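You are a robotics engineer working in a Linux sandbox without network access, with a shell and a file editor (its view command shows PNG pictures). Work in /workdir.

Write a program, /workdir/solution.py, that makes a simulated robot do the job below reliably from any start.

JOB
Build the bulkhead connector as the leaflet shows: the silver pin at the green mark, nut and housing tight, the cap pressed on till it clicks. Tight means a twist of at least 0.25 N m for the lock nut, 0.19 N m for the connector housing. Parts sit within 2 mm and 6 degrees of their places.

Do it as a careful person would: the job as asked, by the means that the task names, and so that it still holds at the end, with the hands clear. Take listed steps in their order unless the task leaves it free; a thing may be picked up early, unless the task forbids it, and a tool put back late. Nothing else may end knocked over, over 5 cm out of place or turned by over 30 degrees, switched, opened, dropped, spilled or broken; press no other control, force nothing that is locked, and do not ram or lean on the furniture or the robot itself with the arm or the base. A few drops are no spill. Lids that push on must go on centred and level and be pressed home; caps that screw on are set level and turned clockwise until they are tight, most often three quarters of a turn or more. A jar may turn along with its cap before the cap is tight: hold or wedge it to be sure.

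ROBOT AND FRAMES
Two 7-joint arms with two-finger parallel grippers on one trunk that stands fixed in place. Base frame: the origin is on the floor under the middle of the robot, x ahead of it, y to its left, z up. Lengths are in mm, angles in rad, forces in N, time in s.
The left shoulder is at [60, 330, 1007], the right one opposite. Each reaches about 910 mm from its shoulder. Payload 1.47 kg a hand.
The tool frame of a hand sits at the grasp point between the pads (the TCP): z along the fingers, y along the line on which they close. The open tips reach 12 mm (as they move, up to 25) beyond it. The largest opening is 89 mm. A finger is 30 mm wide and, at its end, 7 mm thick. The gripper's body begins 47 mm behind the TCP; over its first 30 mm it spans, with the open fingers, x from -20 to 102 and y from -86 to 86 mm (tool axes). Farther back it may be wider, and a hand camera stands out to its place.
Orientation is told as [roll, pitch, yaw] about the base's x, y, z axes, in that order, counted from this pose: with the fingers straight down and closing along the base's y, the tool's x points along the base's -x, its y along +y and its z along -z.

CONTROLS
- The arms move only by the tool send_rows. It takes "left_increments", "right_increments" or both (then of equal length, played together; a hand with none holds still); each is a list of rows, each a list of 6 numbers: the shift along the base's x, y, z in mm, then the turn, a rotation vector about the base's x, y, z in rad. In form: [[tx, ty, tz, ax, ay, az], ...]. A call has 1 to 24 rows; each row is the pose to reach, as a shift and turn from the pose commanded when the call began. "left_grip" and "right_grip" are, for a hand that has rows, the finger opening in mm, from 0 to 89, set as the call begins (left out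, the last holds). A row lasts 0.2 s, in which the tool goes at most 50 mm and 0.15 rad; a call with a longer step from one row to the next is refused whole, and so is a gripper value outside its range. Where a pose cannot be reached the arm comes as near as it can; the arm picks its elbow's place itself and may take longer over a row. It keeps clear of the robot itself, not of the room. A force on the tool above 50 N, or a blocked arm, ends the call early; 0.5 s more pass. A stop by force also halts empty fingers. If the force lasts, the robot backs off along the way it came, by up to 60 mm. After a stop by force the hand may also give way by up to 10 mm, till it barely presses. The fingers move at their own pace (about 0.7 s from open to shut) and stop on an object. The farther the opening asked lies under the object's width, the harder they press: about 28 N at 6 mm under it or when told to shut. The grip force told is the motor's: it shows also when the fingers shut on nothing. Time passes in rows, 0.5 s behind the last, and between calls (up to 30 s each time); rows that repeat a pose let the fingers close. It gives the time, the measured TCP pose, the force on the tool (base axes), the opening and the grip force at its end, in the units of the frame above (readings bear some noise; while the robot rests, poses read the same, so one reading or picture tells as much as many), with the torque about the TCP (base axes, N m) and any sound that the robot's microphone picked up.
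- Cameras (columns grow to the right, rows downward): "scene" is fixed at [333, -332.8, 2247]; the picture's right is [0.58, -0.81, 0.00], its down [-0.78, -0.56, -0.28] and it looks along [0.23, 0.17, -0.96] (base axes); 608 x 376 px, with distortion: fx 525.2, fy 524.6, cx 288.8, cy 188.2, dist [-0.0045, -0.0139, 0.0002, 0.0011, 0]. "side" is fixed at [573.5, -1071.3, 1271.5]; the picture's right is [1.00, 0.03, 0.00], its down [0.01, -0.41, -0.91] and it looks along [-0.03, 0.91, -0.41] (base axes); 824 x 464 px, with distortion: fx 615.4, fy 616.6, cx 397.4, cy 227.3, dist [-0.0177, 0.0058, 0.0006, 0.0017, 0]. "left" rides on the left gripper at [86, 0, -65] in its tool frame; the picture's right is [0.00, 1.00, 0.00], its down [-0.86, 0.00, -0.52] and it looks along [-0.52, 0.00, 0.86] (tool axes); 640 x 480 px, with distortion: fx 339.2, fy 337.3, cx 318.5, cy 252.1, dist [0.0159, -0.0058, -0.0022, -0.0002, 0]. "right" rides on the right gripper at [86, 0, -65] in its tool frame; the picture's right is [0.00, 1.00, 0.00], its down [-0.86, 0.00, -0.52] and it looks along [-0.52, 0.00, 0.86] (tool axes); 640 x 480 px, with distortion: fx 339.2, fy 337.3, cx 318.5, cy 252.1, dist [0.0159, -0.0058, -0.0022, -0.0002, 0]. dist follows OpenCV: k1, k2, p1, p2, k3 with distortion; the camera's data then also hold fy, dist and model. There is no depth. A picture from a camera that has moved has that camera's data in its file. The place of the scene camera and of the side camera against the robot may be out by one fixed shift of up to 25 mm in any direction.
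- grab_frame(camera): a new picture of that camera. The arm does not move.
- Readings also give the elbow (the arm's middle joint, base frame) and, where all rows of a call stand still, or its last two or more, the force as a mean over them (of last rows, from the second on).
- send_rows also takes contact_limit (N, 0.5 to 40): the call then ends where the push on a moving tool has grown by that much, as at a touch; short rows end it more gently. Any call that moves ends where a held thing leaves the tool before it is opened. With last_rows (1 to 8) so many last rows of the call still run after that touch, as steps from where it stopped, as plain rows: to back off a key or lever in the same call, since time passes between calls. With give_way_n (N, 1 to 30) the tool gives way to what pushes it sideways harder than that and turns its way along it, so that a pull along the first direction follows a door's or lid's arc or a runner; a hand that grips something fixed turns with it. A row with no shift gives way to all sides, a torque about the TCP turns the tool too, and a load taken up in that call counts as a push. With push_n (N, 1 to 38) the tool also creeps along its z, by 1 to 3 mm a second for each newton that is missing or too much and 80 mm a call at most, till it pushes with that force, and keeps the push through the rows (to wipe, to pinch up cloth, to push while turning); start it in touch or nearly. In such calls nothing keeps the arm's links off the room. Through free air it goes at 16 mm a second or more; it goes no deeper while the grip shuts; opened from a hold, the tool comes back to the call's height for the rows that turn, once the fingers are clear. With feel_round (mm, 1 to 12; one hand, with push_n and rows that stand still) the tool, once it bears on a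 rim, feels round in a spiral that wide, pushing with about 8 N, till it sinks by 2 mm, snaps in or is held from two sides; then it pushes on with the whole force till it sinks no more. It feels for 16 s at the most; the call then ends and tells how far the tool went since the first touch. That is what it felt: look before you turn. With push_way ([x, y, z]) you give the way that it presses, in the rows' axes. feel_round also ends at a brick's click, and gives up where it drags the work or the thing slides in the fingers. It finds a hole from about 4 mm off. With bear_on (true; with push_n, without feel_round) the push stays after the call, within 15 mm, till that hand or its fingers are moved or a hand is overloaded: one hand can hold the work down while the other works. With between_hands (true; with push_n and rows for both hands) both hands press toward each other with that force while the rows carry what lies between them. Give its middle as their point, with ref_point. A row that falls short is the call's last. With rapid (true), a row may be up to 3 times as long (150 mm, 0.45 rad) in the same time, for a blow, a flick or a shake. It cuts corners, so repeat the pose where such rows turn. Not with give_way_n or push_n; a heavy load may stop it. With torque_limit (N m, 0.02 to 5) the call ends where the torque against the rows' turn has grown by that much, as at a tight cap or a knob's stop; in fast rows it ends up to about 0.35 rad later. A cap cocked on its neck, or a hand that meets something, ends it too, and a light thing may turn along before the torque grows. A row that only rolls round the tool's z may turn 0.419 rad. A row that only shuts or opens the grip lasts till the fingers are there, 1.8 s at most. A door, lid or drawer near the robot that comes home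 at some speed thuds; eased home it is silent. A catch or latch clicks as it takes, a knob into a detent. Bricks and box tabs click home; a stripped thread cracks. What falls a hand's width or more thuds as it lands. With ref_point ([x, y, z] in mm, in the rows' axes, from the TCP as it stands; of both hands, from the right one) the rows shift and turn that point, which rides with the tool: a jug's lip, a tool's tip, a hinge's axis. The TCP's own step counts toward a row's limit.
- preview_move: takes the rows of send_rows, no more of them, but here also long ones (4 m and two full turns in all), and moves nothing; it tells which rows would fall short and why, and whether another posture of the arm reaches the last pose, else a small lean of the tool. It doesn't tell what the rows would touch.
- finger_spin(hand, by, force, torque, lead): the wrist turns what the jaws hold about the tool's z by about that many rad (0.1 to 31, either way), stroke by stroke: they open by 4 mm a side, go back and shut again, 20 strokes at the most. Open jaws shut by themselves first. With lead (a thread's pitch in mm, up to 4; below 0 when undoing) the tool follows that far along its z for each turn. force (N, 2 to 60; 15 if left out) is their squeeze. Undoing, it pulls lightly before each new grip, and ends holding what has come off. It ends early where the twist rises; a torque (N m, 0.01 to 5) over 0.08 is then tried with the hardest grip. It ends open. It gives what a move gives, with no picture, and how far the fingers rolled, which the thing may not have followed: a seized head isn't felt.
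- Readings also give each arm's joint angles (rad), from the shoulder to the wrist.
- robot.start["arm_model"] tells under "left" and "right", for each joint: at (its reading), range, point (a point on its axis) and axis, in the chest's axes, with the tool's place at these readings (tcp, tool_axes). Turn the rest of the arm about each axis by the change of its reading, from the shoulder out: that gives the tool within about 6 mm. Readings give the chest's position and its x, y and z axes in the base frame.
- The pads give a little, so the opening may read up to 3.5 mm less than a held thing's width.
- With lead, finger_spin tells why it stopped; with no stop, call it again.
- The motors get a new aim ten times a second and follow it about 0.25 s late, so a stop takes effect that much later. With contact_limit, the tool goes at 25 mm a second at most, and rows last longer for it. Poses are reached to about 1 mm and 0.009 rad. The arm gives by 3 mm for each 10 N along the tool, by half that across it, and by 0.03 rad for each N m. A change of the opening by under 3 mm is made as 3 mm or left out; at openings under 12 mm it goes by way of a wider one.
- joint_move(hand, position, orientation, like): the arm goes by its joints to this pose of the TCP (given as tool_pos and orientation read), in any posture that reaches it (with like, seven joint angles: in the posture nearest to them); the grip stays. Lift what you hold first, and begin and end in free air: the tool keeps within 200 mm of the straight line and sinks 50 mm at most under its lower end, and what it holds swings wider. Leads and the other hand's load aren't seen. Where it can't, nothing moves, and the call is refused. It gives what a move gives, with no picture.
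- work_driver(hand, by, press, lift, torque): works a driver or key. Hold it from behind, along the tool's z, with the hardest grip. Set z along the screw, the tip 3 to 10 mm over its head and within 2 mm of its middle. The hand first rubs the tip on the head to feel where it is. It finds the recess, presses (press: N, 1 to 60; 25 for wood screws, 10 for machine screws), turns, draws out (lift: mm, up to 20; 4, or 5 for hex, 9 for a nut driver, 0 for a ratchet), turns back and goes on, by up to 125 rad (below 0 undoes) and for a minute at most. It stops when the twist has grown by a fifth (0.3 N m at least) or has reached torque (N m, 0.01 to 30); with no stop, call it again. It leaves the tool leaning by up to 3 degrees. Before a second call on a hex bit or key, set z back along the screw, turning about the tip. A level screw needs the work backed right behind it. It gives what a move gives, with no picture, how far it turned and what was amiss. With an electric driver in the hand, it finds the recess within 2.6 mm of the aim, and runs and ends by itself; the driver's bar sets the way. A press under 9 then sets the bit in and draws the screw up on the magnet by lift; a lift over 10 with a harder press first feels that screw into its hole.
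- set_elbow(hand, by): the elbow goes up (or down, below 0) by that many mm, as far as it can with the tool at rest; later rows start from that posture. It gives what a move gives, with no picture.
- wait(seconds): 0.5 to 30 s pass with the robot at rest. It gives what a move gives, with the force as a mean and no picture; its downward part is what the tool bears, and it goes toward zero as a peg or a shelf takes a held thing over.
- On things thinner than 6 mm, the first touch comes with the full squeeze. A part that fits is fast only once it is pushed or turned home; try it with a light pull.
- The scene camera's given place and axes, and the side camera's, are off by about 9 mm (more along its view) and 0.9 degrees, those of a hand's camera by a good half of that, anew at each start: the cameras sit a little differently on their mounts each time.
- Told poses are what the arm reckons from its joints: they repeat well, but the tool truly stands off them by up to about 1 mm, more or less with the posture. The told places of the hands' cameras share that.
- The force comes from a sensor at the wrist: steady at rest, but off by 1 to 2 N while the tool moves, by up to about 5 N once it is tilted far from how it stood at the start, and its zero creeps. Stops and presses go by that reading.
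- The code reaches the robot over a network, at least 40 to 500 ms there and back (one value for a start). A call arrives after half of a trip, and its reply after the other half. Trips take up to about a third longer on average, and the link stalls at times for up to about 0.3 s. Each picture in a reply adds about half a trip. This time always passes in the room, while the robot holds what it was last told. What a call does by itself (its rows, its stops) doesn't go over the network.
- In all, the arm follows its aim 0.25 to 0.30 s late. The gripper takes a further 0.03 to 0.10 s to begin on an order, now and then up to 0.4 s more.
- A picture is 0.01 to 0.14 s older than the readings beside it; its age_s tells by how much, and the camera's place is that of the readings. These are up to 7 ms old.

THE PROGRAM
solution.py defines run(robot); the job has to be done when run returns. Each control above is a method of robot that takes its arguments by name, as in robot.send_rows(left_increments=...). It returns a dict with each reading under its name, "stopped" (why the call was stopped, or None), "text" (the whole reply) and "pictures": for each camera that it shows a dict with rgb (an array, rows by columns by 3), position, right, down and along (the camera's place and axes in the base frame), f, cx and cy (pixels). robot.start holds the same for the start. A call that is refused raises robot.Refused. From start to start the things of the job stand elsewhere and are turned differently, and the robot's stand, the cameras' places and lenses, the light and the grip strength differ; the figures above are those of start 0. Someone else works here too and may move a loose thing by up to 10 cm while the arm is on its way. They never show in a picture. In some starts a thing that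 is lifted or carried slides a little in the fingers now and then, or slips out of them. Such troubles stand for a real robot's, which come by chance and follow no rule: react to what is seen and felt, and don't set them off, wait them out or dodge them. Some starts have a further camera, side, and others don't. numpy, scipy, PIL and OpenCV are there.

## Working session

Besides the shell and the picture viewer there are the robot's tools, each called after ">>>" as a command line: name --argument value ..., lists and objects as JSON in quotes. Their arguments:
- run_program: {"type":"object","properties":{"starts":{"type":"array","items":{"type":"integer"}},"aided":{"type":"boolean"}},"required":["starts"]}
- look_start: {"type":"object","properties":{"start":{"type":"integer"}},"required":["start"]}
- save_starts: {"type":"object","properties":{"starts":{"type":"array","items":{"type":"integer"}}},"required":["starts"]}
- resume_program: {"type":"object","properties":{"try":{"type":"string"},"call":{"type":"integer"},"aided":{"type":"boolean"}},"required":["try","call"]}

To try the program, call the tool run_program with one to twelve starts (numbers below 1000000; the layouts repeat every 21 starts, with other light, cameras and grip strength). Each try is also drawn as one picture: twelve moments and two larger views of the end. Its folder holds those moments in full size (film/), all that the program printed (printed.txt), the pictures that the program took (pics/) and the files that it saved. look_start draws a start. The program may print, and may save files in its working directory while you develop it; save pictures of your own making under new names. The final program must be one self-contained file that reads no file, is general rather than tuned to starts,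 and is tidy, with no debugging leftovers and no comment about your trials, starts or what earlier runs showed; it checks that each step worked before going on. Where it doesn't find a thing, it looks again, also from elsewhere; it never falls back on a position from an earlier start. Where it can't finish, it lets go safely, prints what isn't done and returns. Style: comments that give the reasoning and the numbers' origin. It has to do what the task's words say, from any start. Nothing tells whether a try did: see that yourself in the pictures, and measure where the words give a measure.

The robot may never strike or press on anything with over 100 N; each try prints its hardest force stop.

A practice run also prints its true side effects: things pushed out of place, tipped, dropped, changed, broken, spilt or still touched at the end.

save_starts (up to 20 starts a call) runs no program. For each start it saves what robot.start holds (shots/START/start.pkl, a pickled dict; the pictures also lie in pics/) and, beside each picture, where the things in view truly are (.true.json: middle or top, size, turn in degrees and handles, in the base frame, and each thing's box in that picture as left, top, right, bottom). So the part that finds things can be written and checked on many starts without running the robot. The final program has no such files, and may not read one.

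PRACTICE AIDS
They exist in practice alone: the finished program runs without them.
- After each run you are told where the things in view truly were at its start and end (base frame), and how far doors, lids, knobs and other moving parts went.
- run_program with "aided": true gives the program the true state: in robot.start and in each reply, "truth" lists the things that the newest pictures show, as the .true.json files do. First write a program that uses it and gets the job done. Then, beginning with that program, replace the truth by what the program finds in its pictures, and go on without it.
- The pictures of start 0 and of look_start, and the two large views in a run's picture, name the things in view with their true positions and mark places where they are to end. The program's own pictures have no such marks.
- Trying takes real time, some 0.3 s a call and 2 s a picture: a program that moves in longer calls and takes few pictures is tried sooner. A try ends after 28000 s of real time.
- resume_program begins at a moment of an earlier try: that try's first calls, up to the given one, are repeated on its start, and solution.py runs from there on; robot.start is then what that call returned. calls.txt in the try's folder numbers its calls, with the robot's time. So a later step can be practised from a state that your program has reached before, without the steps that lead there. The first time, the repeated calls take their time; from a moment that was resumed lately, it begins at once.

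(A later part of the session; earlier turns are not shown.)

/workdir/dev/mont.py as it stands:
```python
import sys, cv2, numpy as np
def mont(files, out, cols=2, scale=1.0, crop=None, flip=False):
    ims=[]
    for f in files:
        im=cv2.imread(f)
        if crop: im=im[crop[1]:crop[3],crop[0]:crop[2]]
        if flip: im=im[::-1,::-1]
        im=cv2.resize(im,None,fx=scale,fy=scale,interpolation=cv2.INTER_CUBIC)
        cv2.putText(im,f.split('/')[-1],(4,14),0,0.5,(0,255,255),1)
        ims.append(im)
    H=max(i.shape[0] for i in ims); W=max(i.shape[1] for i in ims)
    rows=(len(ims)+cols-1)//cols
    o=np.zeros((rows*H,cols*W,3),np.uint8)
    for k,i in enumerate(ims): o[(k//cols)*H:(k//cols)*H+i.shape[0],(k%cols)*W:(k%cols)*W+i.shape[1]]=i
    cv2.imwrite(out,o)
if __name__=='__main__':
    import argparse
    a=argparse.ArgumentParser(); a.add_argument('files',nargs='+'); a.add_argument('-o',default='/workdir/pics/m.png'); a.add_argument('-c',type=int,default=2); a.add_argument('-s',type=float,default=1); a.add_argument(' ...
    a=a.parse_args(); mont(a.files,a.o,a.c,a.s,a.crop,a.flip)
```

```bash
cd /workdir; cut -c1-330 runs/004_start0/printed.txt | head -120
```

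```text
 t7.3 p [499.7, -300.8, 999.8] o [-0.002, 0.0, -3.076] F [-0.1, -0.1, 0.3] M [0.0, -0.01, 0.0] w 88.8 gf 0.0 stop None []
[-0.237, -0.122, 0.288, 2.075, 0.04, 1.183, -0.031]
775.0 right hand would fall short: row 1 (row 1: the arm is stretched; short by 66.0 mm and 0.035 rad; no clear posture reaches the last pose from here; it does with the tool turned by [0.157, -0.506, 0.0] rad about the base axes) {'stopped': None, 'right hand would fall short': 'row 1 (row 1: the arm is stretched; short by 66.0
712.5 every row is in reach {'stopped': None, 'every row is in reach': '', 'pictures': {}}
743.75 right hand would fall short: row 1 (row 1: the arm is stretched; short by 24.0 mm and 0.017 rad; no clear posture reaches the last pose from here; it does with the tool turned by [0.471, -0.244, 0.0] rad about the base axes) {'stopped': None, 'right hand would fall short': 'row 1 (row 1: the arm is stretched; short by 24.
728.125 every row is in reach {'stopped': None, 'every row is in reach': '', 'pictures': {}}
735.9375 right hand would fall short: row 1 (row 1: the arm is stretched; short by 15.0 mm and 0.0 rad; no clear posture reaches the last pose from here; it does with the tool turned by [0.07, -0.244, 0.0] rad about the base axes) {'stopped': None, 'right hand would fall short': 'row 1 (row 1: the arm is stretched; short by 15.0
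732.03125 right hand would fall short: row 1 (row 1: the arm is stretched; short by 9.0 mm and 0.0 rad; no clear posture reaches the last pose from here; it does with the tool turned by [0.07, -0.244, 0.0] rad about the base axes) {'stopped': None, 'right hand would fall short': 'row 1 (row 1: the arm is stretched; short by 9.0 
reach 0 750 728.125 732.03125
reach 0 880 716.40625 720.3125
reach 10 750 767.1875 771.09375
reach 10 880 759.375 763.28125
reach 20 750 802.34375 806.25
reach 20 880 802.34375 806.25
reach 30 750 833.59375 837.5
reach 30 880 837.5 841.40625
reach 40 750 857.03125 860.9375
reach 40 880 864.84375 868.75
reach 50 750 868.75 872.65625
reach 50 880 888.28125 892.1875
roll t19.1 p [655.6, -4.3, 880.2] o [0.002, -0.002, -2.653] F [-0.2, 0.1, 0.2] M [-0.04, -0.03, 0.0] w 88.8 gf 0.1 stop None []
[0.264, 0.887, 0.436, 1.04, -0.351, 1.281, 0.166]
roll t22.1 p [654.4, -4.0, 879.5] o [0.002, -0.002, -1.604] F [-0.2, -0.1, 0.0] M [0.02, -0.01, 0.0] w 88.8 gf 0.1 stop None []
[0.187, 0.915, 0.586, 1.049, -0.475, 1.3, -0.829]
roll t25.1 p [655.2, -4.9, 879.9] o [-0.002, 0.004, -0.557] F [-0.2, 0.2, 0.2] M [-0.03, -0.02, 0.0] w 88.8 gf 0.0 stop None []
[0.11, 0.976, 0.766, 1.023, -0.625, 1.356, -1.824]
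roll t28.1 p [655.2, -5.4, 880.0] o [0.0, 0.002, 0.481] F [-0.2, 0.1, -0.1] M [-0.03, -0.03, 0.0] w 88.8 gf 0.0 stop None []
[0.065, 1.016, 0.883, 1.021, -0.731, 1.388, -2.824]
roll t32.7 p [654.8, -5.2, 880.1] o [-0.004, -0.003, -1.601] F [-0.7, 0.1, -0.1] M [-0.02, -0.1, -0.01] w 88.8 gf 0.1 stop None []
[0.192, 0.92, 0.583, 1.035, -0.471, 1.312, -0.838]
roll t35.5 p [654.9, -4.5, 879.7] o [-0.002, -0.003, -2.651] F [-0.2, 0.1, 0.0] M [-0.03, -0.03, 0.01] w 88.8 gf 0.0 stop None []
[0.26, 0.885, 0.44, 1.045, -0.351, 1.281, 0.166]
roll t38.4 p [654.8, -5.7, 879.9] o [0.005, 0.003, 2.581] F [-0.3, 0.3, 0.1] M [-0.06, -0.03, 0.0] w 88.8 gf 0.1 stop None []
[0.363, 0.853, 0.246, 1.054, -0.199, 1.258, 1.15]
roll t41.4 p [655.3, -4.7, 880.2] o [0.002, 0.0, 1.538] F [-0.8, 0.1, 0.2] M [-0.01, -0.11, 0.0] w 88.8 gf 0.1 stop None []
[0.443, 0.845, 0.099, 1.052, -0.077, 1.25, 2.14]
roll t44.4 p [655.0, -5.0, 880.2] o [-0.001, 0.0, 0.487] F [-0.4, -0.3, 0.2] M [0.04, -0.05, 0.0] w 88.8 gf 0.2 stop None []
[0.651, 0.853, -0.269, 1.059, 0.211, 1.255, 3.06]
roll t47.4 p [654.9, -4.9, 879.7] o [-0.002, 0.002, 1.534] F [-0.3, 0.0, 0.4] M [0.0, -0.04, 0.0] w 88.8 gf 0.2 stop None []
[0.553, 0.838, -0.094, 1.065, 0.072, 1.241, 2.075]
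roll t50.2 p [655.0, -5.0, 880.0] o [0.0, 0.0, 2.583] F [-0.2, 0.0, -0.1] M [-0.01, -0.02, -0.01] w 88.8 gf 0.0 stop None []
[0.454, 0.838, 0.082, 1.063, -0.065, 1.241, 1.087]
shell t54.6 p [630.5, -18.8, 835.2] o [0.0, 0.522, -2.653] F [0.1, 0.2, 0.4] M [-0.04, 0.04, -0.01] w 88.8 gf 0.1 stop None []
shell t56.0 p [630.4, -17.8, 820.9] o [0.0, 0.522, -2.653] F [-0.2, 0.0, 0.5] M [-0.01, 0.01, -0.01] w 88.8 gf 0.0 stop None []
shell t58.2 p [635.7, -0.8, 830.2] o [-0.004, 0.262, -3.138] F [0.0, -0.1, 0.5] M [0.02, 0.02, 0.01] w 88.8 gf 0.1 stop None []
shell t61.2 p [651.3, -24.5, 829.6] o [0.002, 0.265, -2.098] F [-0.3, 0.1, -0.1] M [-0.02, -0.04, -0.01] w 88.8 gf 0.1 stop None []
shell t63.4 p [645.5, -9.9, 827.0] o [0.0, 0.0, -2.653] F [-0.3, 0.2, 0.2] M [-0.04, -0.03, 0.0] w 88.8 gf 0.0 stop None []
shell t66.4 p [665.7, -21.1, 826.9] o [0.002, 0.0, -1.574] F [-0.2, 0.2, 0.3] M [-0.03, -0.03, 0.0] w 88.8 gf 0.0 stop None []
shell t71.1 p [648.2, 13.5, 826.5] o [-0.005, -0.003, 2.447] F [-0.3, 0.0, 0.5] M [-0.01, -0.03, 0.0] w 88.8 gf 0.0 stop None []
low t76.9 p [540.8, -104.5, 801.7] o [0.004, 0.519, -2.653] F [-0.3, 0.4, 0.5] M [-0.07, 0.01, -0.04] w 88.8 gf 0.2 stop None []
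low t80.1 p [558.2, -71.7, 813.4] o [-0.002, 0.005, 2.442] F [-0.2, 0.1, -0.1] M [-0.01, -0.03, 0.0] w 88.8 gf 0.0 stop None []
low t83.3 p [556.5, -95.9, 813.1] o [0.0, -0.003, -2.651] F [-0.5, 0.0, 0.3] M [-0.01, -0.06, 0.0] w 88.8 gf 0.1 stop None []
up t88.1 p [541.9, 27.0, 785.0] o [-0.005, 0.52, -2.656] F [-0.3, 0.3, 0.4] M [-0.05, 0.0, -0.02] w 88.8 gf 0.1 stop None []
up t92.0 p [566.7, 63.4, 796.3] o [0.002, 0.003, 2.098] F [-0.3, 0.0, 0.1] M [-0.01, -0.04, 0.0] w 88.8 gf 0.0 stop None []
pins t98.4 p [627.5, -195.0, 870.5] o [0.0, 0.519, -2.885] F [-0.2, 0.0, 0.1] M [-0.01, -0.01, 0.0] w 88.8 gf 0.0 stop None []
pins t100.4 p [656.9, -187.4, 883.5] o [-0.004, 0.002, -2.881] F [-0.8, -0.2, 0.1] M [0.02, -0.11, 0.0] w 88.8 gf 0.2 stop None []
pins t103.8 p [660.4, -177.8, 883.8] o [0.0, 0.0, 2.096] F [-0.4, 0.4, 0.1] M [-0.06, -0.05, 0.0] w 88.8 gf 0.1 stop None []
pins t108.6 p [662.2, -193.1, 883.3] o [0.0, 0.003, -1.915] F [0.0, -0.2, 0.3] M [0.02, 0.01, 0.0] w 88.8 gf 0.0 stop None []
misc t114.1 p [767.2, -137.2, 835.6] o [0.007, 0.526, -2.873] F [-0.2, 0.2, 0.3] M [-0.03, 0.0, -0.01] w 88.8 gf 0.0 stop None []
misc t118.5 p [692.4, -304.6, 785.3] o [0.0, 0.524, 3.136] F [-0.3, 0.0, 0.2] M [0.0, -0.02, 0.01] w 88.8 gf 0.1 stop None []
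misc t122.8 p [709.3, -304.0, 796.7] o [-0.002, -0.005, 3.135] F [-0.4, 0.0, 0.3] M [0.0, -0.06, 0.01] w 88.8 gf 0.1 stop None []
misc t126.8 p [741.5, -414.1, 791.9] o [0.0, -0.005, 3.141] F [-0.4, 0.0, 0.2] M [0.0, -0.05, 0.01] w 88.8 gf 0.1 stop None []
misc t131.0 p [723.3, -414.3, 779.9] o [0.004, 0.522, -3.14] F [-0.3, 0.0, 0.4] M [-0.01, -0.01, 0.01] w 88.8 gf 0.0 stop None []
w t135.1 p [549.8, -400.0, 950.0] o [-0.009, 0.0, -3.142] F [-0.3, -0.3, 0.4] M [0.03, -0.05, 0.0] w 88.8 gf 0.0 stop None []
w t136.4 p [549.8, -400.0, 949.9] o [-0.009, 0.0, -3.142] F [-0.3, -0.3, 0.4] M [0.05, -0.04, 0.01] w 60.0 gf 0.1 stop None []
w t137.6 p [549.8, -400.0, 949.9] o [-0.009, 0.0, -3.142] F [-0.5, -0.3, 0.5] M [0.05, -0.07, 0.01] w 40.0 gf 0.0 stop None []
w t138.8 p [549.8, -400.0, 949.9] o [-0.009, 0.0, -3.142] F [-0.4, -0.3, 0.5] M [0.04, -0.06, 0.01] w 20.0 gf 0.1 stop None []
w t140.0 p [549.8, -400.0, 949.9] o [-0.009, 0.0, -3.142] F [-0.4, -0.1, 0.4] M [0.01, -0.06, 0.01] w 4.0 gf 0.1 stop None []
NOTE t145.0 p [432.4, 165.3, 1017.7] o [-0.002, -0.003, -1.457] F [0.1, 0.1, 0.3] M [-0.01, 0.02, -0.01] w 88.8 gf 0.1 stop None ['left hand out of reach, approached as far as the arm can: row 13 (row 13: joint 7 at its end (1 is at the shoulder); short by 0.0 mm and 0.157 rad)']
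NOTE t145.8 p [432.2, 165.7, 1018.4] o [-0.002, -0.003, -1.455] F [0.0, 0.1, 0.4] M [-0.02, -0.01, 0.0] w 88.8 gf 0.1 stop None ['left hand out of reach, approached as far as the arm can: row 1 (row 1: joint 7 at its end (1 is at the shoulder); short by 11.0 mm and 0.122 rad)']
NOTE t146.7 p [432.2, 165.7, 1018.4] o [-0.002, -0.003, -1.455] F [0.0, 0.1, 0.3] M [-0.02, -0.01, 0.0] w 88.8 gf 0.1 stop None ['left hand out of reach, approached as far as the arm can: row 1 (row 1: joint 7 at its end (1 is at the shoulder); short by 28.0 mm and 0.122 rad)']
NOTE t147.5 p [432.2, 165.7, 1018.4] o [-0.002, -0.003, -1.455] F [0.1, 0.2, 0.3] M [-0.03, 0.02, 0.0] w 88.8 gf 0.0 stop None ['left hand out of reach, approached as far as the arm can: row 1 (row 1: joint 7 at its end (1 is at the shoulder); short by 31.0 mm and 0.122 rad)']
lmisc t147.5 p [432.2, 165.7, 1018.4] o [-0.002, -0.003, -1.455] F [0.1, 0.2, 0.3] M [-0.03, 0.02, 0.0] w 88.8 gf 0.0 stop None ['left hand out of reach, approached as far as the arm can: row 1 (row 1: joint 7 at its end (1 is at the shoulder); short by 31.0 mm and 0.122 rad)']
NOTE t149.5 p [434.0, 166.7, 1077.1] o [-0.002, -0.003, -1.465] F [0.1, -0.1, 0.5] M [0.01, 0.02, 0.01] w 88.8 gf 0.0 stop None ['left hand out of reach, approached as far as the arm can: row 1 (row 1: joint 7 at its end (1 is at the shoulder); short by 31.0 mm and 0.122 rad)']
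NOTE t150.3 p [434.9, 167.3, 1076.1] o [-0.003, -0.003, -1.475] F [0.0, 0.1, 0.5] M [0.0, 0.0, 0.0] w 88.8 gf 0.0 stop None ['left hand out of reach, approached as far as the arm can: row 1 (row 1: joint 7 at its end (1 is at the shoulder); short by 34.0 mm and 0.122 rad)']
lmisc t150.3 p [434.9, 167.3, 1076.1] o [-0.003, -0.003, -1.475] F [0.0, 0.1, 0.5] M [0.0, 0.0, 0.0] w 88.8 gf 0.0 stop None ['left hand out of reach, approached as far as the arm can: row 1 (row 1: joint 7 at its end (1 is at the shoulder); short by 34.0 mm and 0.122 rad)']
NOTE t151.3 p [434.8, 167.7, 1085.0] o [-0.002, -0.003, -1.473] F [-0.1, 0.2, 0.4] M [-0.03, 0.0, -0.01] w 88.8 gf 0.0 stop None ["left hand out of reach, approached as far as the arm can: row 1 (row 1: the arm would meet the robot's body; short by 20.0 mm and 0.0 rad)"]
NOTE t152.2 p [434.8, 167.7, 1085.4] o [-0.002, -0.003, -1.473] F [0.0, 0.2, 0.5] M [-0.02, 0.0, -0.01] w 88.8 gf 0.1 stop None ['left hand out of reach, approached as far as the arm can: row 1 (row 1: joint 7 at its end (1 is at the shoulder); short by 19.0 mm and 0.122 rad)']
NOTE t153.0 p [434.8, 167.7, 1085.4] o [-0.002, -0.003, -1.473] F [0.1, 0.2, 0.3] M [-0.03, 0.02, -0.01] w 88.8 gf 0.1 stop None ['left hand out of reach, approached as far as the arm can: row 1 (row 1: joint 7 at its end (1 is at the shoulder); short by 22.0 mm and 0.122 rad)']
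lmisc t153.0 p [434.8, 167.7, 1085.4] o [-0.002, -0.003, -1.473] F [0.1, 0.2, 0.3] M [-0.03, 0.02, -0.01] w 88.8 gf 0.1 stop None ['left hand out of reach, approached as far as the arm can: row 1 (row 1: joint 7 at its end (1 is at the shoulder); short by 22.0 mm and 0.122 rad)']
NOTE t154.0 p [434.9, 167.5, 1089.6] o [-0.002, -0.003, -1.473] F [0.0, 0.2, 0.5] M [-0.01, 0.0, -0.01] w 88.8 gf 0.1 stop None ["left hand out of reach, approached as far as the arm can: row 1 (row 1: the arm would meet the robot's body; short by 26.0 mm and 0.0 rad)"]
NOTE t154.8 p [435.0, 167.6, 1089.4] o [-0.002, -0.003, -1.473] F [0.2, 0.0, 0.4] M [0.01, 0.02, 0.0] w 88.8 gf 0.0 stop None ['left hand out of reach, approached as far as the arm can: row 1 (row 1: joint 7 at its end (1 is at the shoulder); short by 21.0 mm and 0.122 rad)']
NOTE t155.7 p [435.0, 167.6, 1089.5] o [-0.002, -0.003, -1.473] F [0.0, 0.2, 0.4] M [-0.01, 0.0, -0.01] w 88.8 gf 0.1 stop None ['left hand out of reach, approached as far as the arm can: row 1 (row 1: joint 7 at its end (1 is at the shoulder); short by 24.0 mm and 0.122 rad)']
lmisc t155.7 p [435.0, 167.6, 1089.5] o [-0.002, -0.003, -1.473] F [0.0, 0.2, 0.4] M [-0.01, 0.0, -0.01] w 88.8 gf 0.1 stop None ['left hand out of reach, approached as far as the arm can: row 1 (row 1: joint 7 at its end (1 is at the shoulder); short by 24.0 mm and 0.122 rad)']
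NOTE t156.7 p [435.0, 167.6, 1089.5] o [-0.002, -0.003, -1.473] F [-0.1, 0.0, 0.5] M [0.03, -0.02, -0.01] w 88.8 gf 0.0 stop None ["left hand out of reach, approached as far as the arm can: row 1 (row 1: the arm would meet the robot's body; short by 30.0 mm and 0.0 rad)"]
NOTE t157.5 p [435.0, 167.6, 1089.5] o [-0.002, -0.003, -1.473] F [0.0, 0.2, 0.3] M [-0.01, 0.0, 0.0] w 88.8 gf 0.0 stop None ['left hand out of reach, approached as far as the arm can: row 1 (row 1: joint 7 at its end (1 is at the shoulder); short by 26.0 mm and 0.122 rad)']
NOTE t158.3 p [435.0, 167.6, 1089.5] o [-0.002, -0.003, -1.473] F [0.0, 0.1, 0.4] M [0.0, -0.01, -0.01] w 88.8 gf 0.1 stop None ['left hand out of reach, approached as far as the arm can: row 1 (row 1: joint 7 at its end (1 is at the shoulder); short by 29.0 mm and 0.122 rad)']
lmisc t158.3 p [435.0, 167.6, 1089.5] o [-0.002, -0.003, -1.473] F [0.0, 0.1, 0.4] M [0.0, -0.01, -0.01] w 88.8 gf 0.1 stop None ['left hand out of reach, approached as far as the arm can: row 1 (row 1: joint 7 at its end (1 is at the shoulder); short by 29.0 mm and 0.122 rad)']
NOTE t159.3 p [435.0, 167.6, 1089.5] o [-0.002, -0.003, -1.473] F [-0.1, 0.0, 0.5] M [0.01, -0.01, -0.01] w 88.8 gf 0.0 stop None ["left hand out of reach, approached as far as the arm can: row 1 (row 1: the arm would meet the robot's body; short by 30.0 mm and 0.0 rad)"]
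NOTE t160.2 p [435.0, 167.6, 1089.5] o [-0.002, -0.003, -1.473] F [-0.1, 0.1, 0.4] M [0.0, -0.01, -0.01] w 88.8 gf 0.1 stop None ['left hand out of reach, approached as far as the arm can: row 1 (row 1: joint 7 at its end (1 is at the shoulder); short by 26.0 mm and 0.122 rad)']
NOTE t161.0 p [435.0, 167.6, 1089.5] o [-0.002, -0.003, -1.473] F [0.0, 0.1, 0.4] M [0.0, -0.01, -0.01] w 88.8 gf 0.1 stop None ['left hand out of reach, approached as far as the arm can: row 1 (row 1: joint 7 at its end (1 is at the shoulder); short by 29.0 mm and 0.122 rad)']
lmisc t161.0 p [435.0, 167.6, 1089.5] o [-0.002, -0.003, -1.473] F [0.0, 0.1, 0.4] M [0.0, -0.01, -0.01] w 88.8 gf 0.1 stop None ['left hand out of reach, approached as far as the arm can: row 1 (row 1: joint 7 at its end (1 is at the shoulder); short by 29.0 mm and 0.122 rad)']
NOTE t162.0 p [435.0, 167.6, 1089.5] o [-0.002, -0.003, -1.473] F [-0.1, 0.2, 0.4] M [-0.01, -0.01, -0.01] w 88.8 gf 0.1 stop None ["left hand out of reach, approached as far as the arm can: row 1 (row 1: the arm would meet the robot's body; short by 30.0 mm and 0.0 rad)"]
```

```bash
cd /workdir; P=runs/004_start0; python3 dev/mont.py $P/shell{1,2,4,5}.png $P/low{0,1}.png --crop 170 120 470 390 -s 2.1 -c 3 -o pics/m.png;  python3 dev/mont.py $P/up{0,1}.png $P/misc{0,2,3,4}.png --crop 170 120 470 390 -s 2.1 -c 3 -o pics/m2.png; python3 dev/mont.py $P/pins{0,1,2,3}.png --crop 100 40 540 400 -s 2.1 -c 2 -o pics/m3.png; python3 dev/mont.py $P/fing{89,60,20,5}.png -c 2 -o pics/m4.png
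```

```text
(no output)
```

View /workdir/pics/m.png

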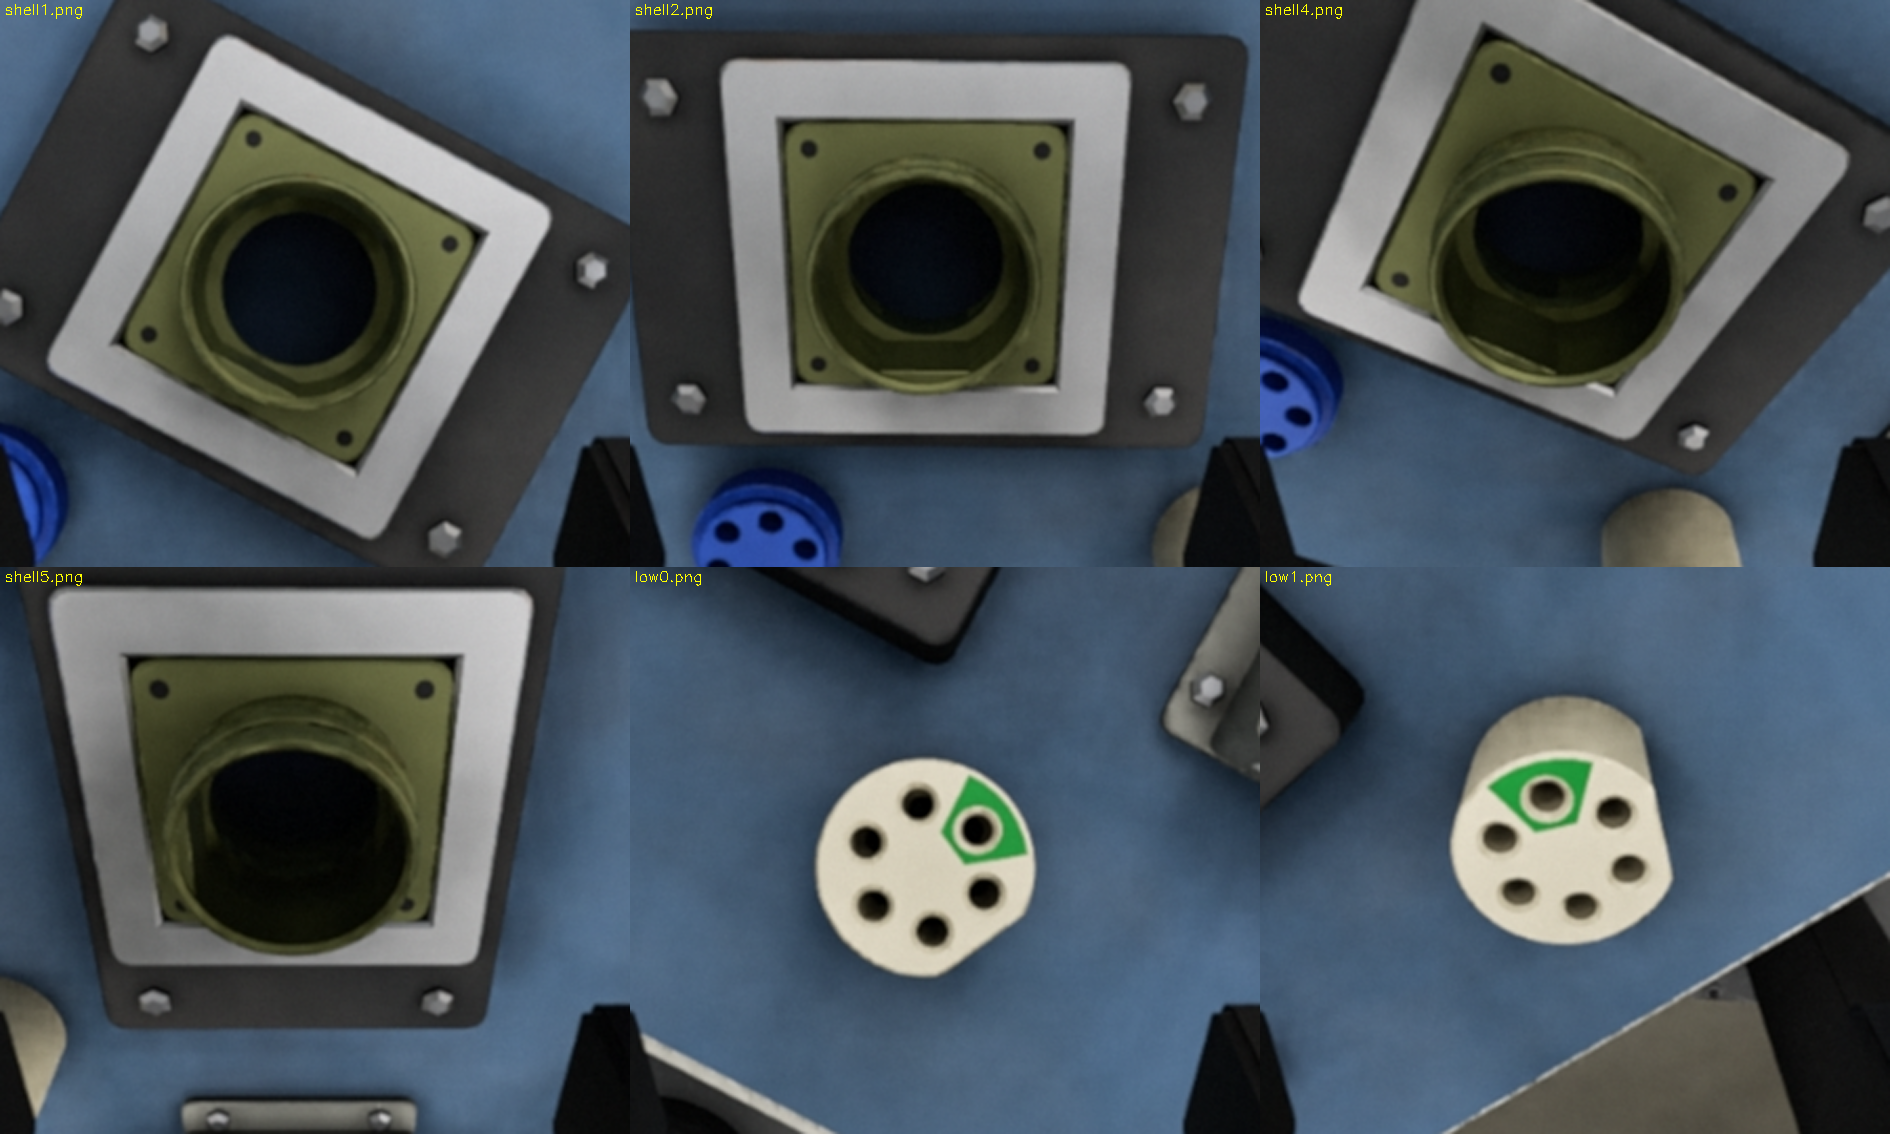

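View /workdir/pics/m2.png

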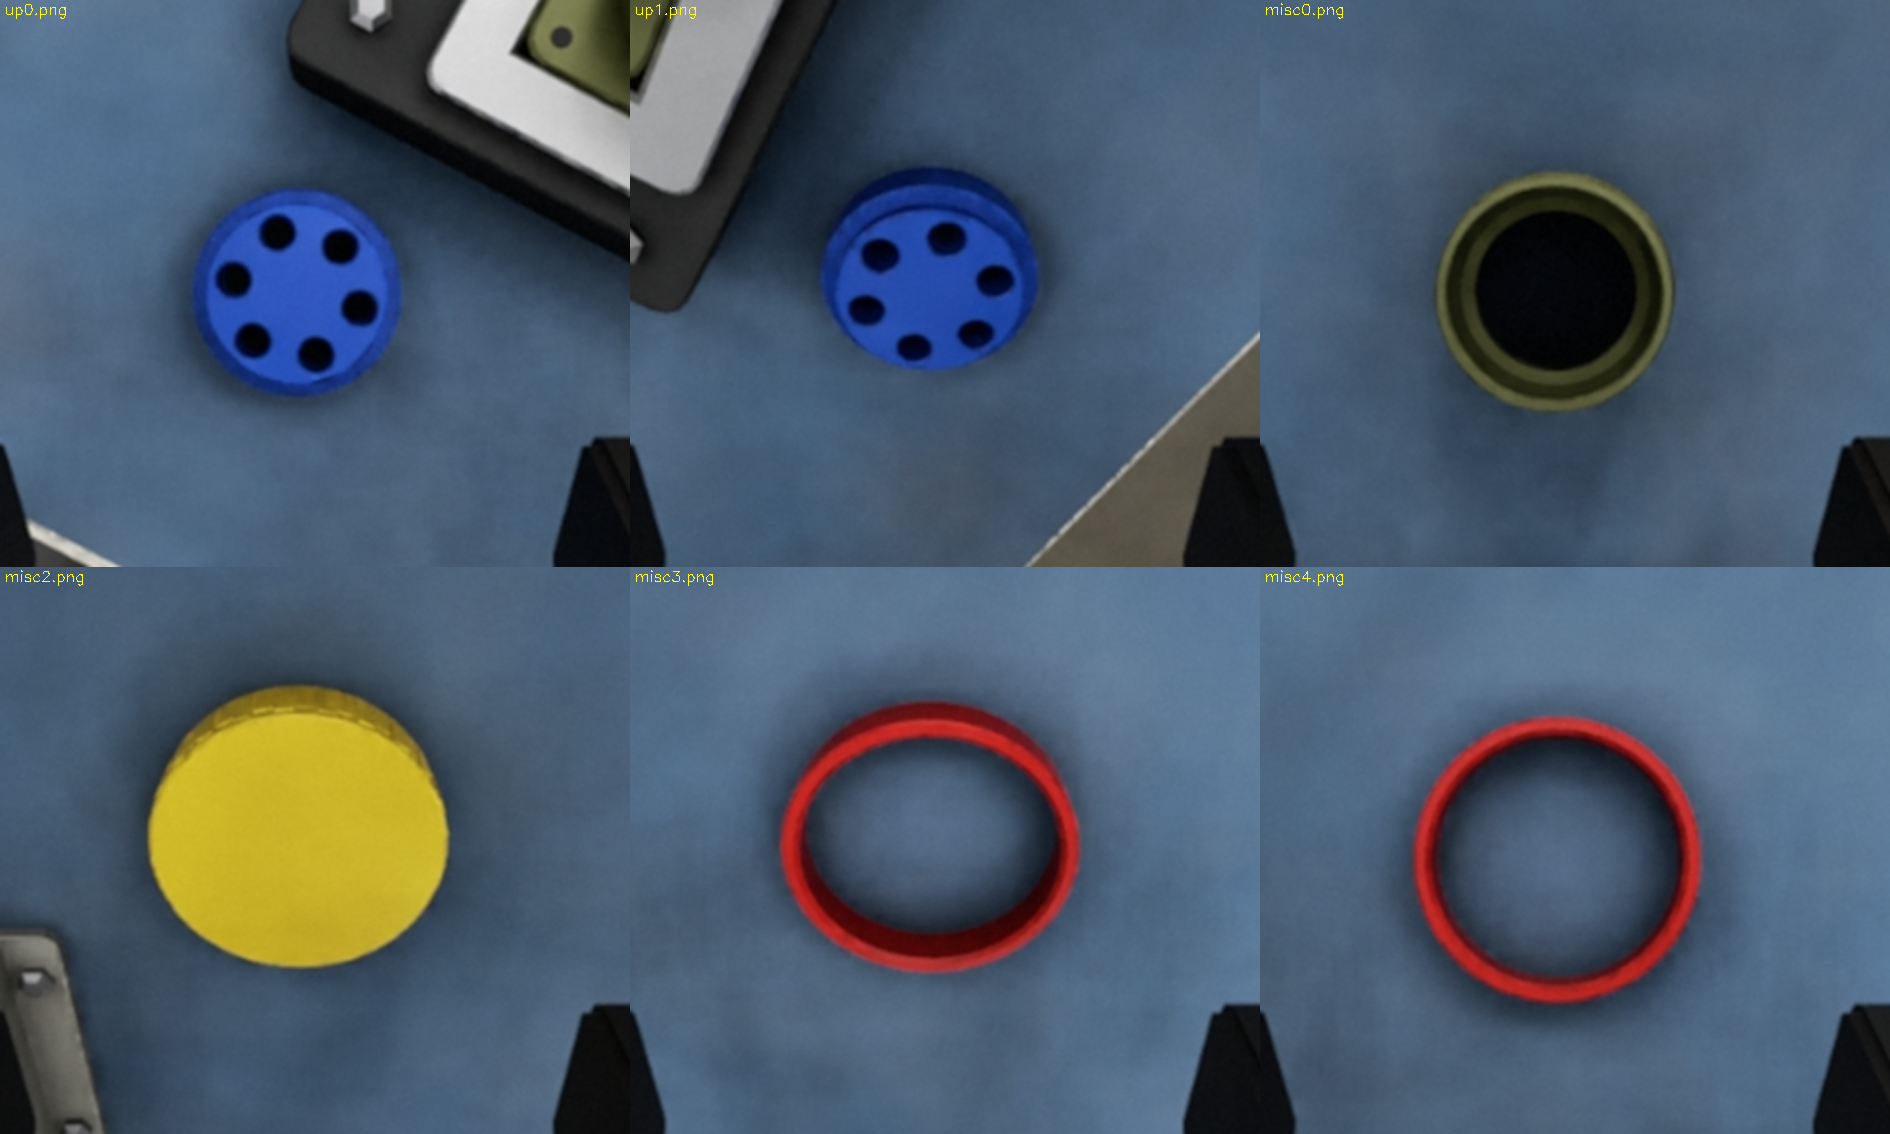

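View /workdir/pics/m3.png

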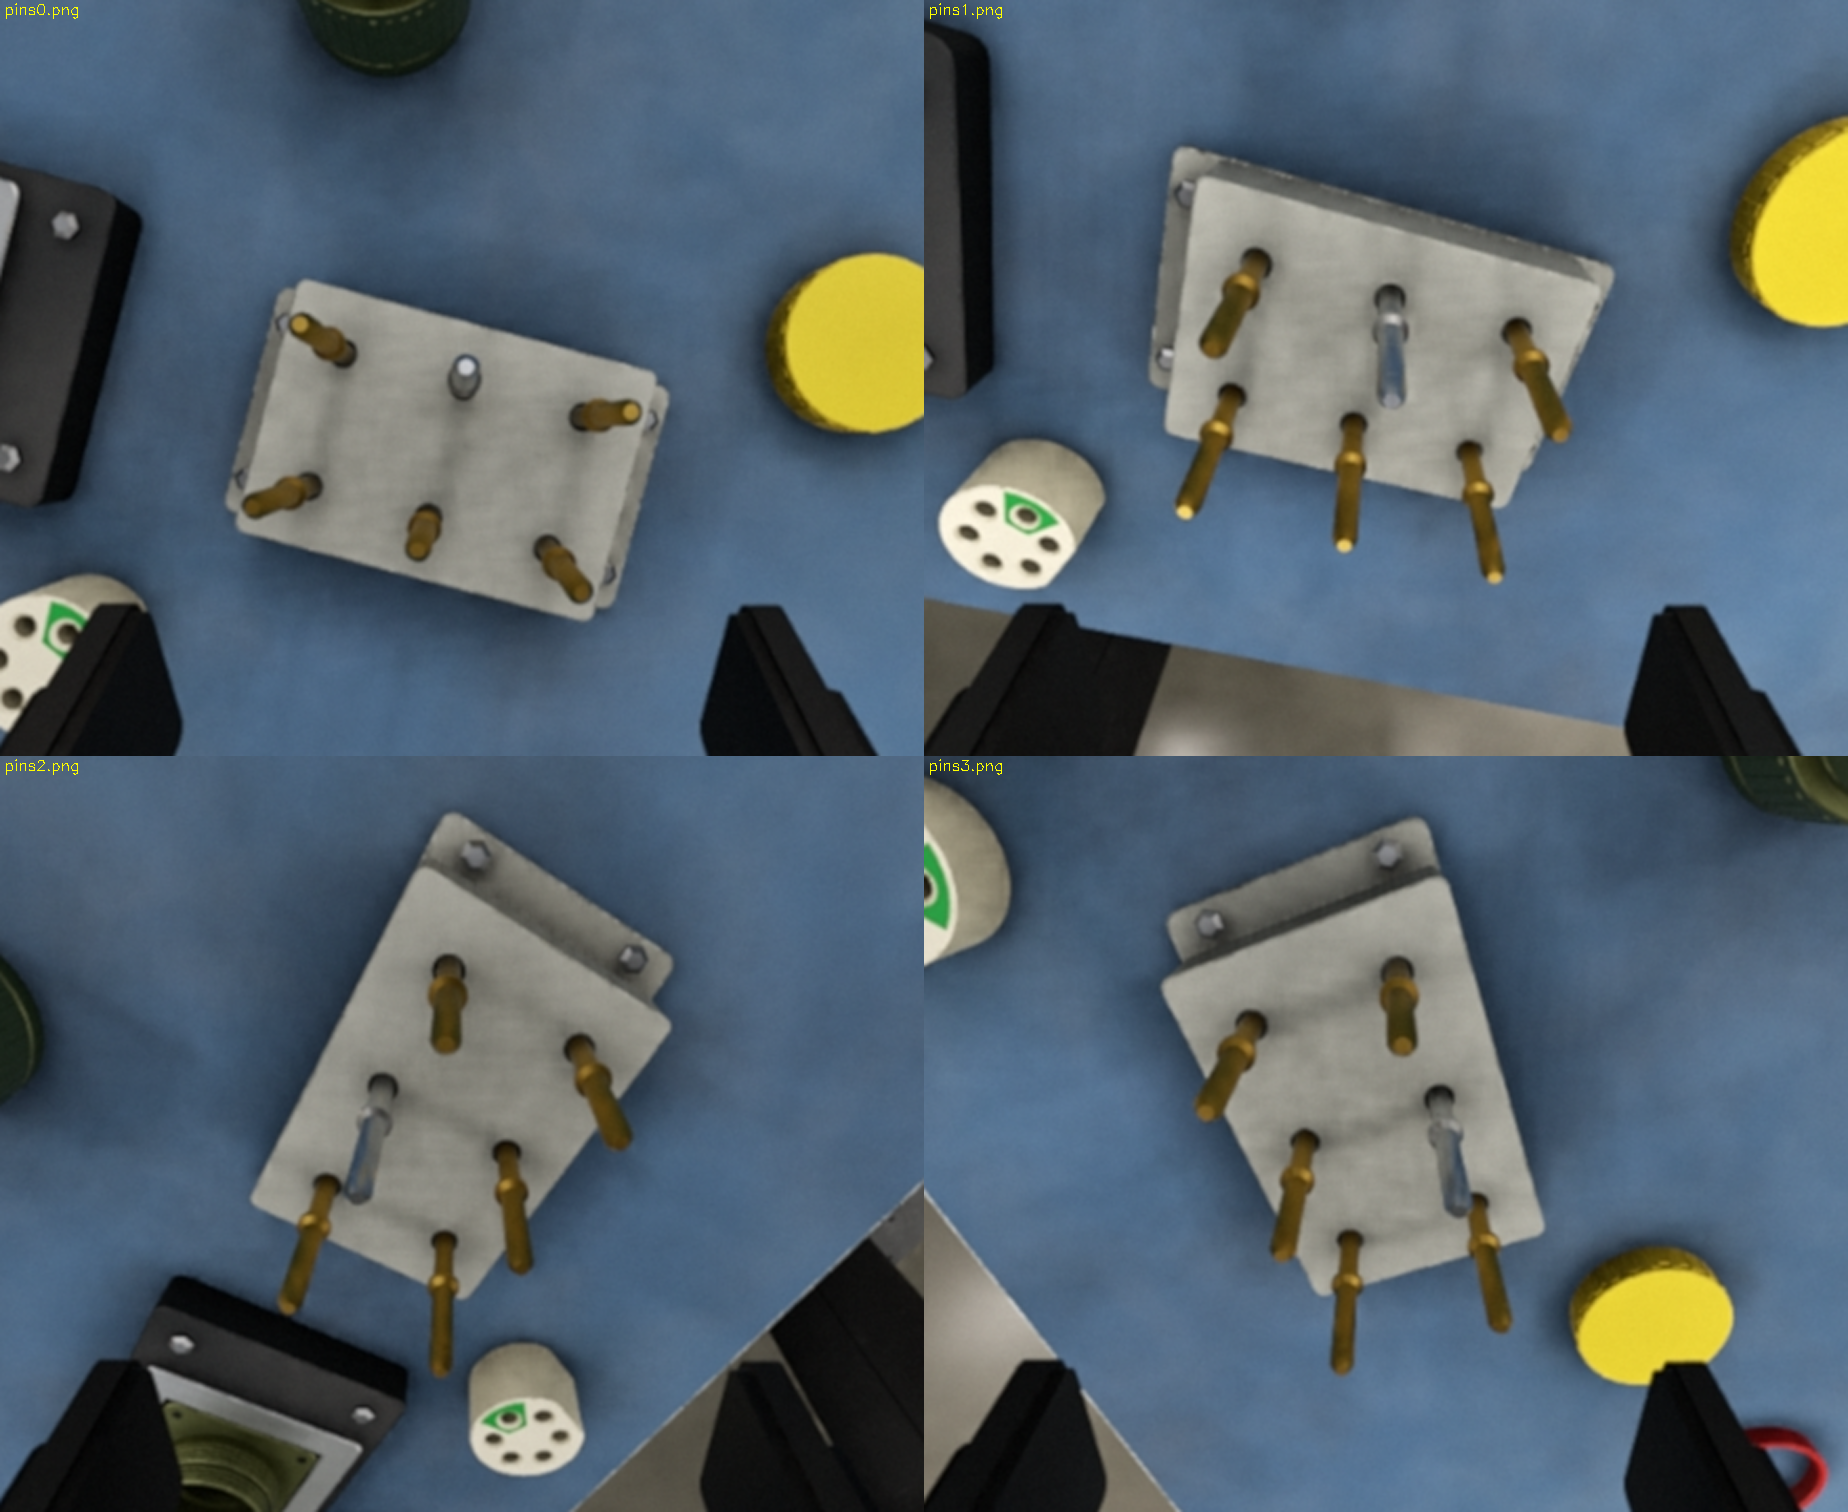

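View /workdir/pics/m4.png

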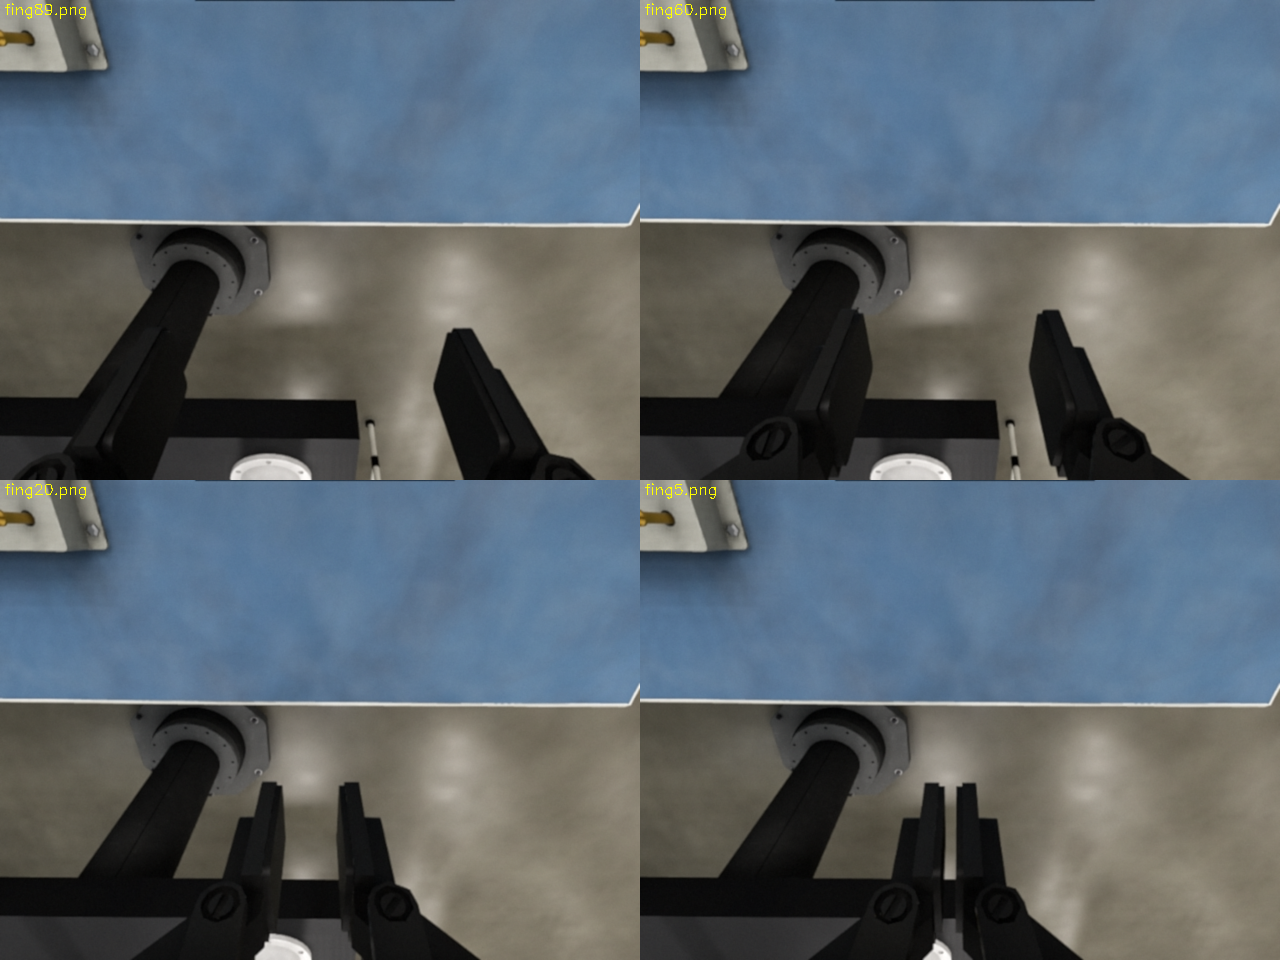

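```bash
cd /workdir; cat > dev/vis0.py <<'EOF'
import numpy as np, cv2, pickle, glob
from scipy.spatial.transform import Rotation as Rot
from scipy.optimize import least_squares
from scipy.ndimage import map_coordinates, gaussian_filter
R0 = np.diag([-1., 1., -1.])
def rpy(o): return Rot.from_euler('xyz', o).as_matrix() @ R0
def mat(w): return Rot.from_rotvec(w).as_matrix()
def rv(R): return Rot.from_matrix(R).as_rotvec()
class View:
    def __init__(s, f, cam=None):
        r = pickle.load(open(f,'rb')); s.r=r
        s.name = cam or list(r['pictures'])[0]
        p = r['pictures'][s.name]; s.p=p
        s.rgb = p['rgb']; s.C0=np.array(p['position']); 
        M=np.column_stack([p['right'],p['down'],p['along']]); s.R0=Rot.from_matrix(M).as_matrix()
        s.img = s.rgb.astype(np.float32)
        s.mount(np.zeros(6))
    def mount(s, m):
        s.C = s.C0 + s.R0@m[:3]; s.R = s.R0@mat(np.array(m[3:6]))
    def project(s, P):
        q=(np.asarray(P,float)-s.C)@s.R; x=q[...,0]/q[...,2]; y=q[...,1]/q[...,2]
        k1,k2,p1,p2,k3=s.p['dist']; r2=x*x+y*y; g=1+r2*(k1+r2*(k2+r2*k3))
        xd=x*g+2*p1*x*y+p2*(r2+2*x*x); yd=y*g+p1*(r2+2*y*y)+2*p2*x*y
        return np.stack([s.p['f']*xd+s.p['cx'], s.p['fy']*yd+s.p['cy']],-1)
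    def ray(s, uv):
        K=np.array([[s.p['f'],0,s.p['cx']],[0,s.p['fy'],s.p['cy']],[0,0,1]])
        n=cv2.undistortPoints(np.asarray(uv,float).reshape(-1,1,2),K,np.array(s.p['dist'])).reshape(-1,2)
        return np.c_[n,np.ones(len(n))]@s.R.T
    def on_plane(s, uv, z):
        d=s.ray(uv); return s.C+d*((z-s.C[2])/d[:,2])[:,None]
    def top(s, c, z, half=50, res=0.15):
        g=np.arange(-half,half+1e-6,res); X,Y=np.meshgrid(-g,-g,indexing='ij')
        uv=s.project(np.stack([c[0]+X,c[1]+Y,np.full_like(X,z)],-1)).astype(np.float32)
        return cv2.remap(s.rgb,uv[...,0],uv[...,1],cv2.INTER_CUBIC)
    def edges(s, P, N, reach, col, sign=1):
        """P model pts, N outward normals (3D). col: weights; sign=+1: value falls outward"""
        u=s.project(P); 
        T=np.cross(N,[0,0,1.]); t=s.project(P+0.1*T)-u; t/=np.linalg.norm(t,axis=1)[:,None]
        n=np.c_[t[:,1],-t[:,0]]; n*=np.sign(np.sum(n*(s.project(P+0.1*N)-u),1))[:,None]
        I=cv2.GaussianBlur(s.img@np.array(col,np.float32),(0,0),0.6)
        d=np.arange(-reach-1,reach+1.01,0.25)
        q=u[:,None]+d[None,:,None]*n[:,None]
        v=map_coordinates(I,[q[...,1],q[...,0]],order=3,mode='nearest')
        g=-(v[:,4:]-v[:,:-4])*sign if sign else np.abs(v[:,4:]-v[:,:-4]); dd=d[2:-2]
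        k=np.clip(np.argmax(g,1),1,len(dd)-2); i=np.arange(len(k))
        a,b,c=g[i,k-1],g[i,k],g[i,k+1]; off=dd[k]+0.25*np.clip((a-c)/(2*(a-2*b+c)-1e-9),-1,1)
        H,W=I.shape; ok=(u[:,0]>5)&(u[:,0]<W-5)&(u[:,1]>5)&(u[:,1]<H-5)&(b>6)
        return u+off[:,None]*n, n, ok, b
def circle(c,r,n=60,a0=0,a1=360):
    a=np.radians(np.linspace(a0,a1,n,endpoint=False)); N=np.c_[np.cos(a),np.sin(a),0*a]
    return np.array(c)+r*N, N
def rect(c,hx,hy,yaw,margin=6,n=15):
    P=[];N=[]
    for nx,ny in ((1,0),(0,1),(-1,0),(0,-1)):
        L=(hy if nx else hx)-margin
        for t in np.linspace(-L,L,n): P.append([nx*hx+abs(ny)*t,ny*hy+abs(nx)*t,0]); N.append([nx,ny,0])
    R=mat([0,0,yaw]); return np.array(P)@R.T+c, np.array(N,float)@R.T
EOF
cat > dev/t1.py <<'EOF'
import sys; sys.path.insert(0,'/workdir/dev')
from vis0 import *
fs=sorted(glob.glob('runs/004_start0/roll*.pkl'))+sorted(glob.glob('runs/004_start0/shell*.pkl'))
V=[View(f) for f in fs]
print(V[0].r.keys())
for v in V[:5]:
    st=v.r['state']; R=rpy(st['right_orientation']); print((v.C0-st['right_tool_pos'])@R, np.round(R.T@v.R0,4).ravel())
ims=[v.top([665,0],766,70,0.35) for v in V]
cv2.imwrite('pics/m.png',np.vstack([np.hstack(ims[:5]),np.hstack(ims[5:10]),np.hstack(ims[10:]+[ims[0]*0]*(15-len(ims)))])[...,::-1])
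EOF
python3 dev/t1.py
```

```text
dict_keys(['stopped', 'text', 'taken', 'truth', 'pictures', 'state'])
[ 86.42555384   0.49826358 -64.07211076] [ 1.400e-03 -8.564e-01 -5.163e-01  1.000e+00  1.600e-03  0.000e+00
  8.000e-04 -5.163e-01  8.564e-01]
[ 85.23064498   0.49522362 -64.36972821] [ 1.10e-03 -8.56e-01 -5.17e-01  1.00e+00  9.00e-04  5.00e-04  0.00e+00
 -5.17e-01  8.56e-01]
[ 85.70476453  -0.44765745 -64.25692912] [ 7.000e-04 -8.556e-01 -5.176e-01  1.000e+00  1.000e-03 -2.000e-04
  7.000e-04 -5.176e-01  8.556e-01]
[ 86.46665613  -0.73808304 -64.22719526] [ 1.70e-03 -8.56e-01 -5.17e-01  1.00e+00  1.70e-03  5.00e-04  4.00e-04
 -5.17e-01  8.56e-01]
[ 8.67095387e+01  8.46450854e-02 -6.41405389e+01] [ 1.400e-03 -8.561e-01 -5.167e-01  1.000e+00  7.000e-04  1.500e-03
 -1.000e-03 -5.167e-01  8.561e-01]
```

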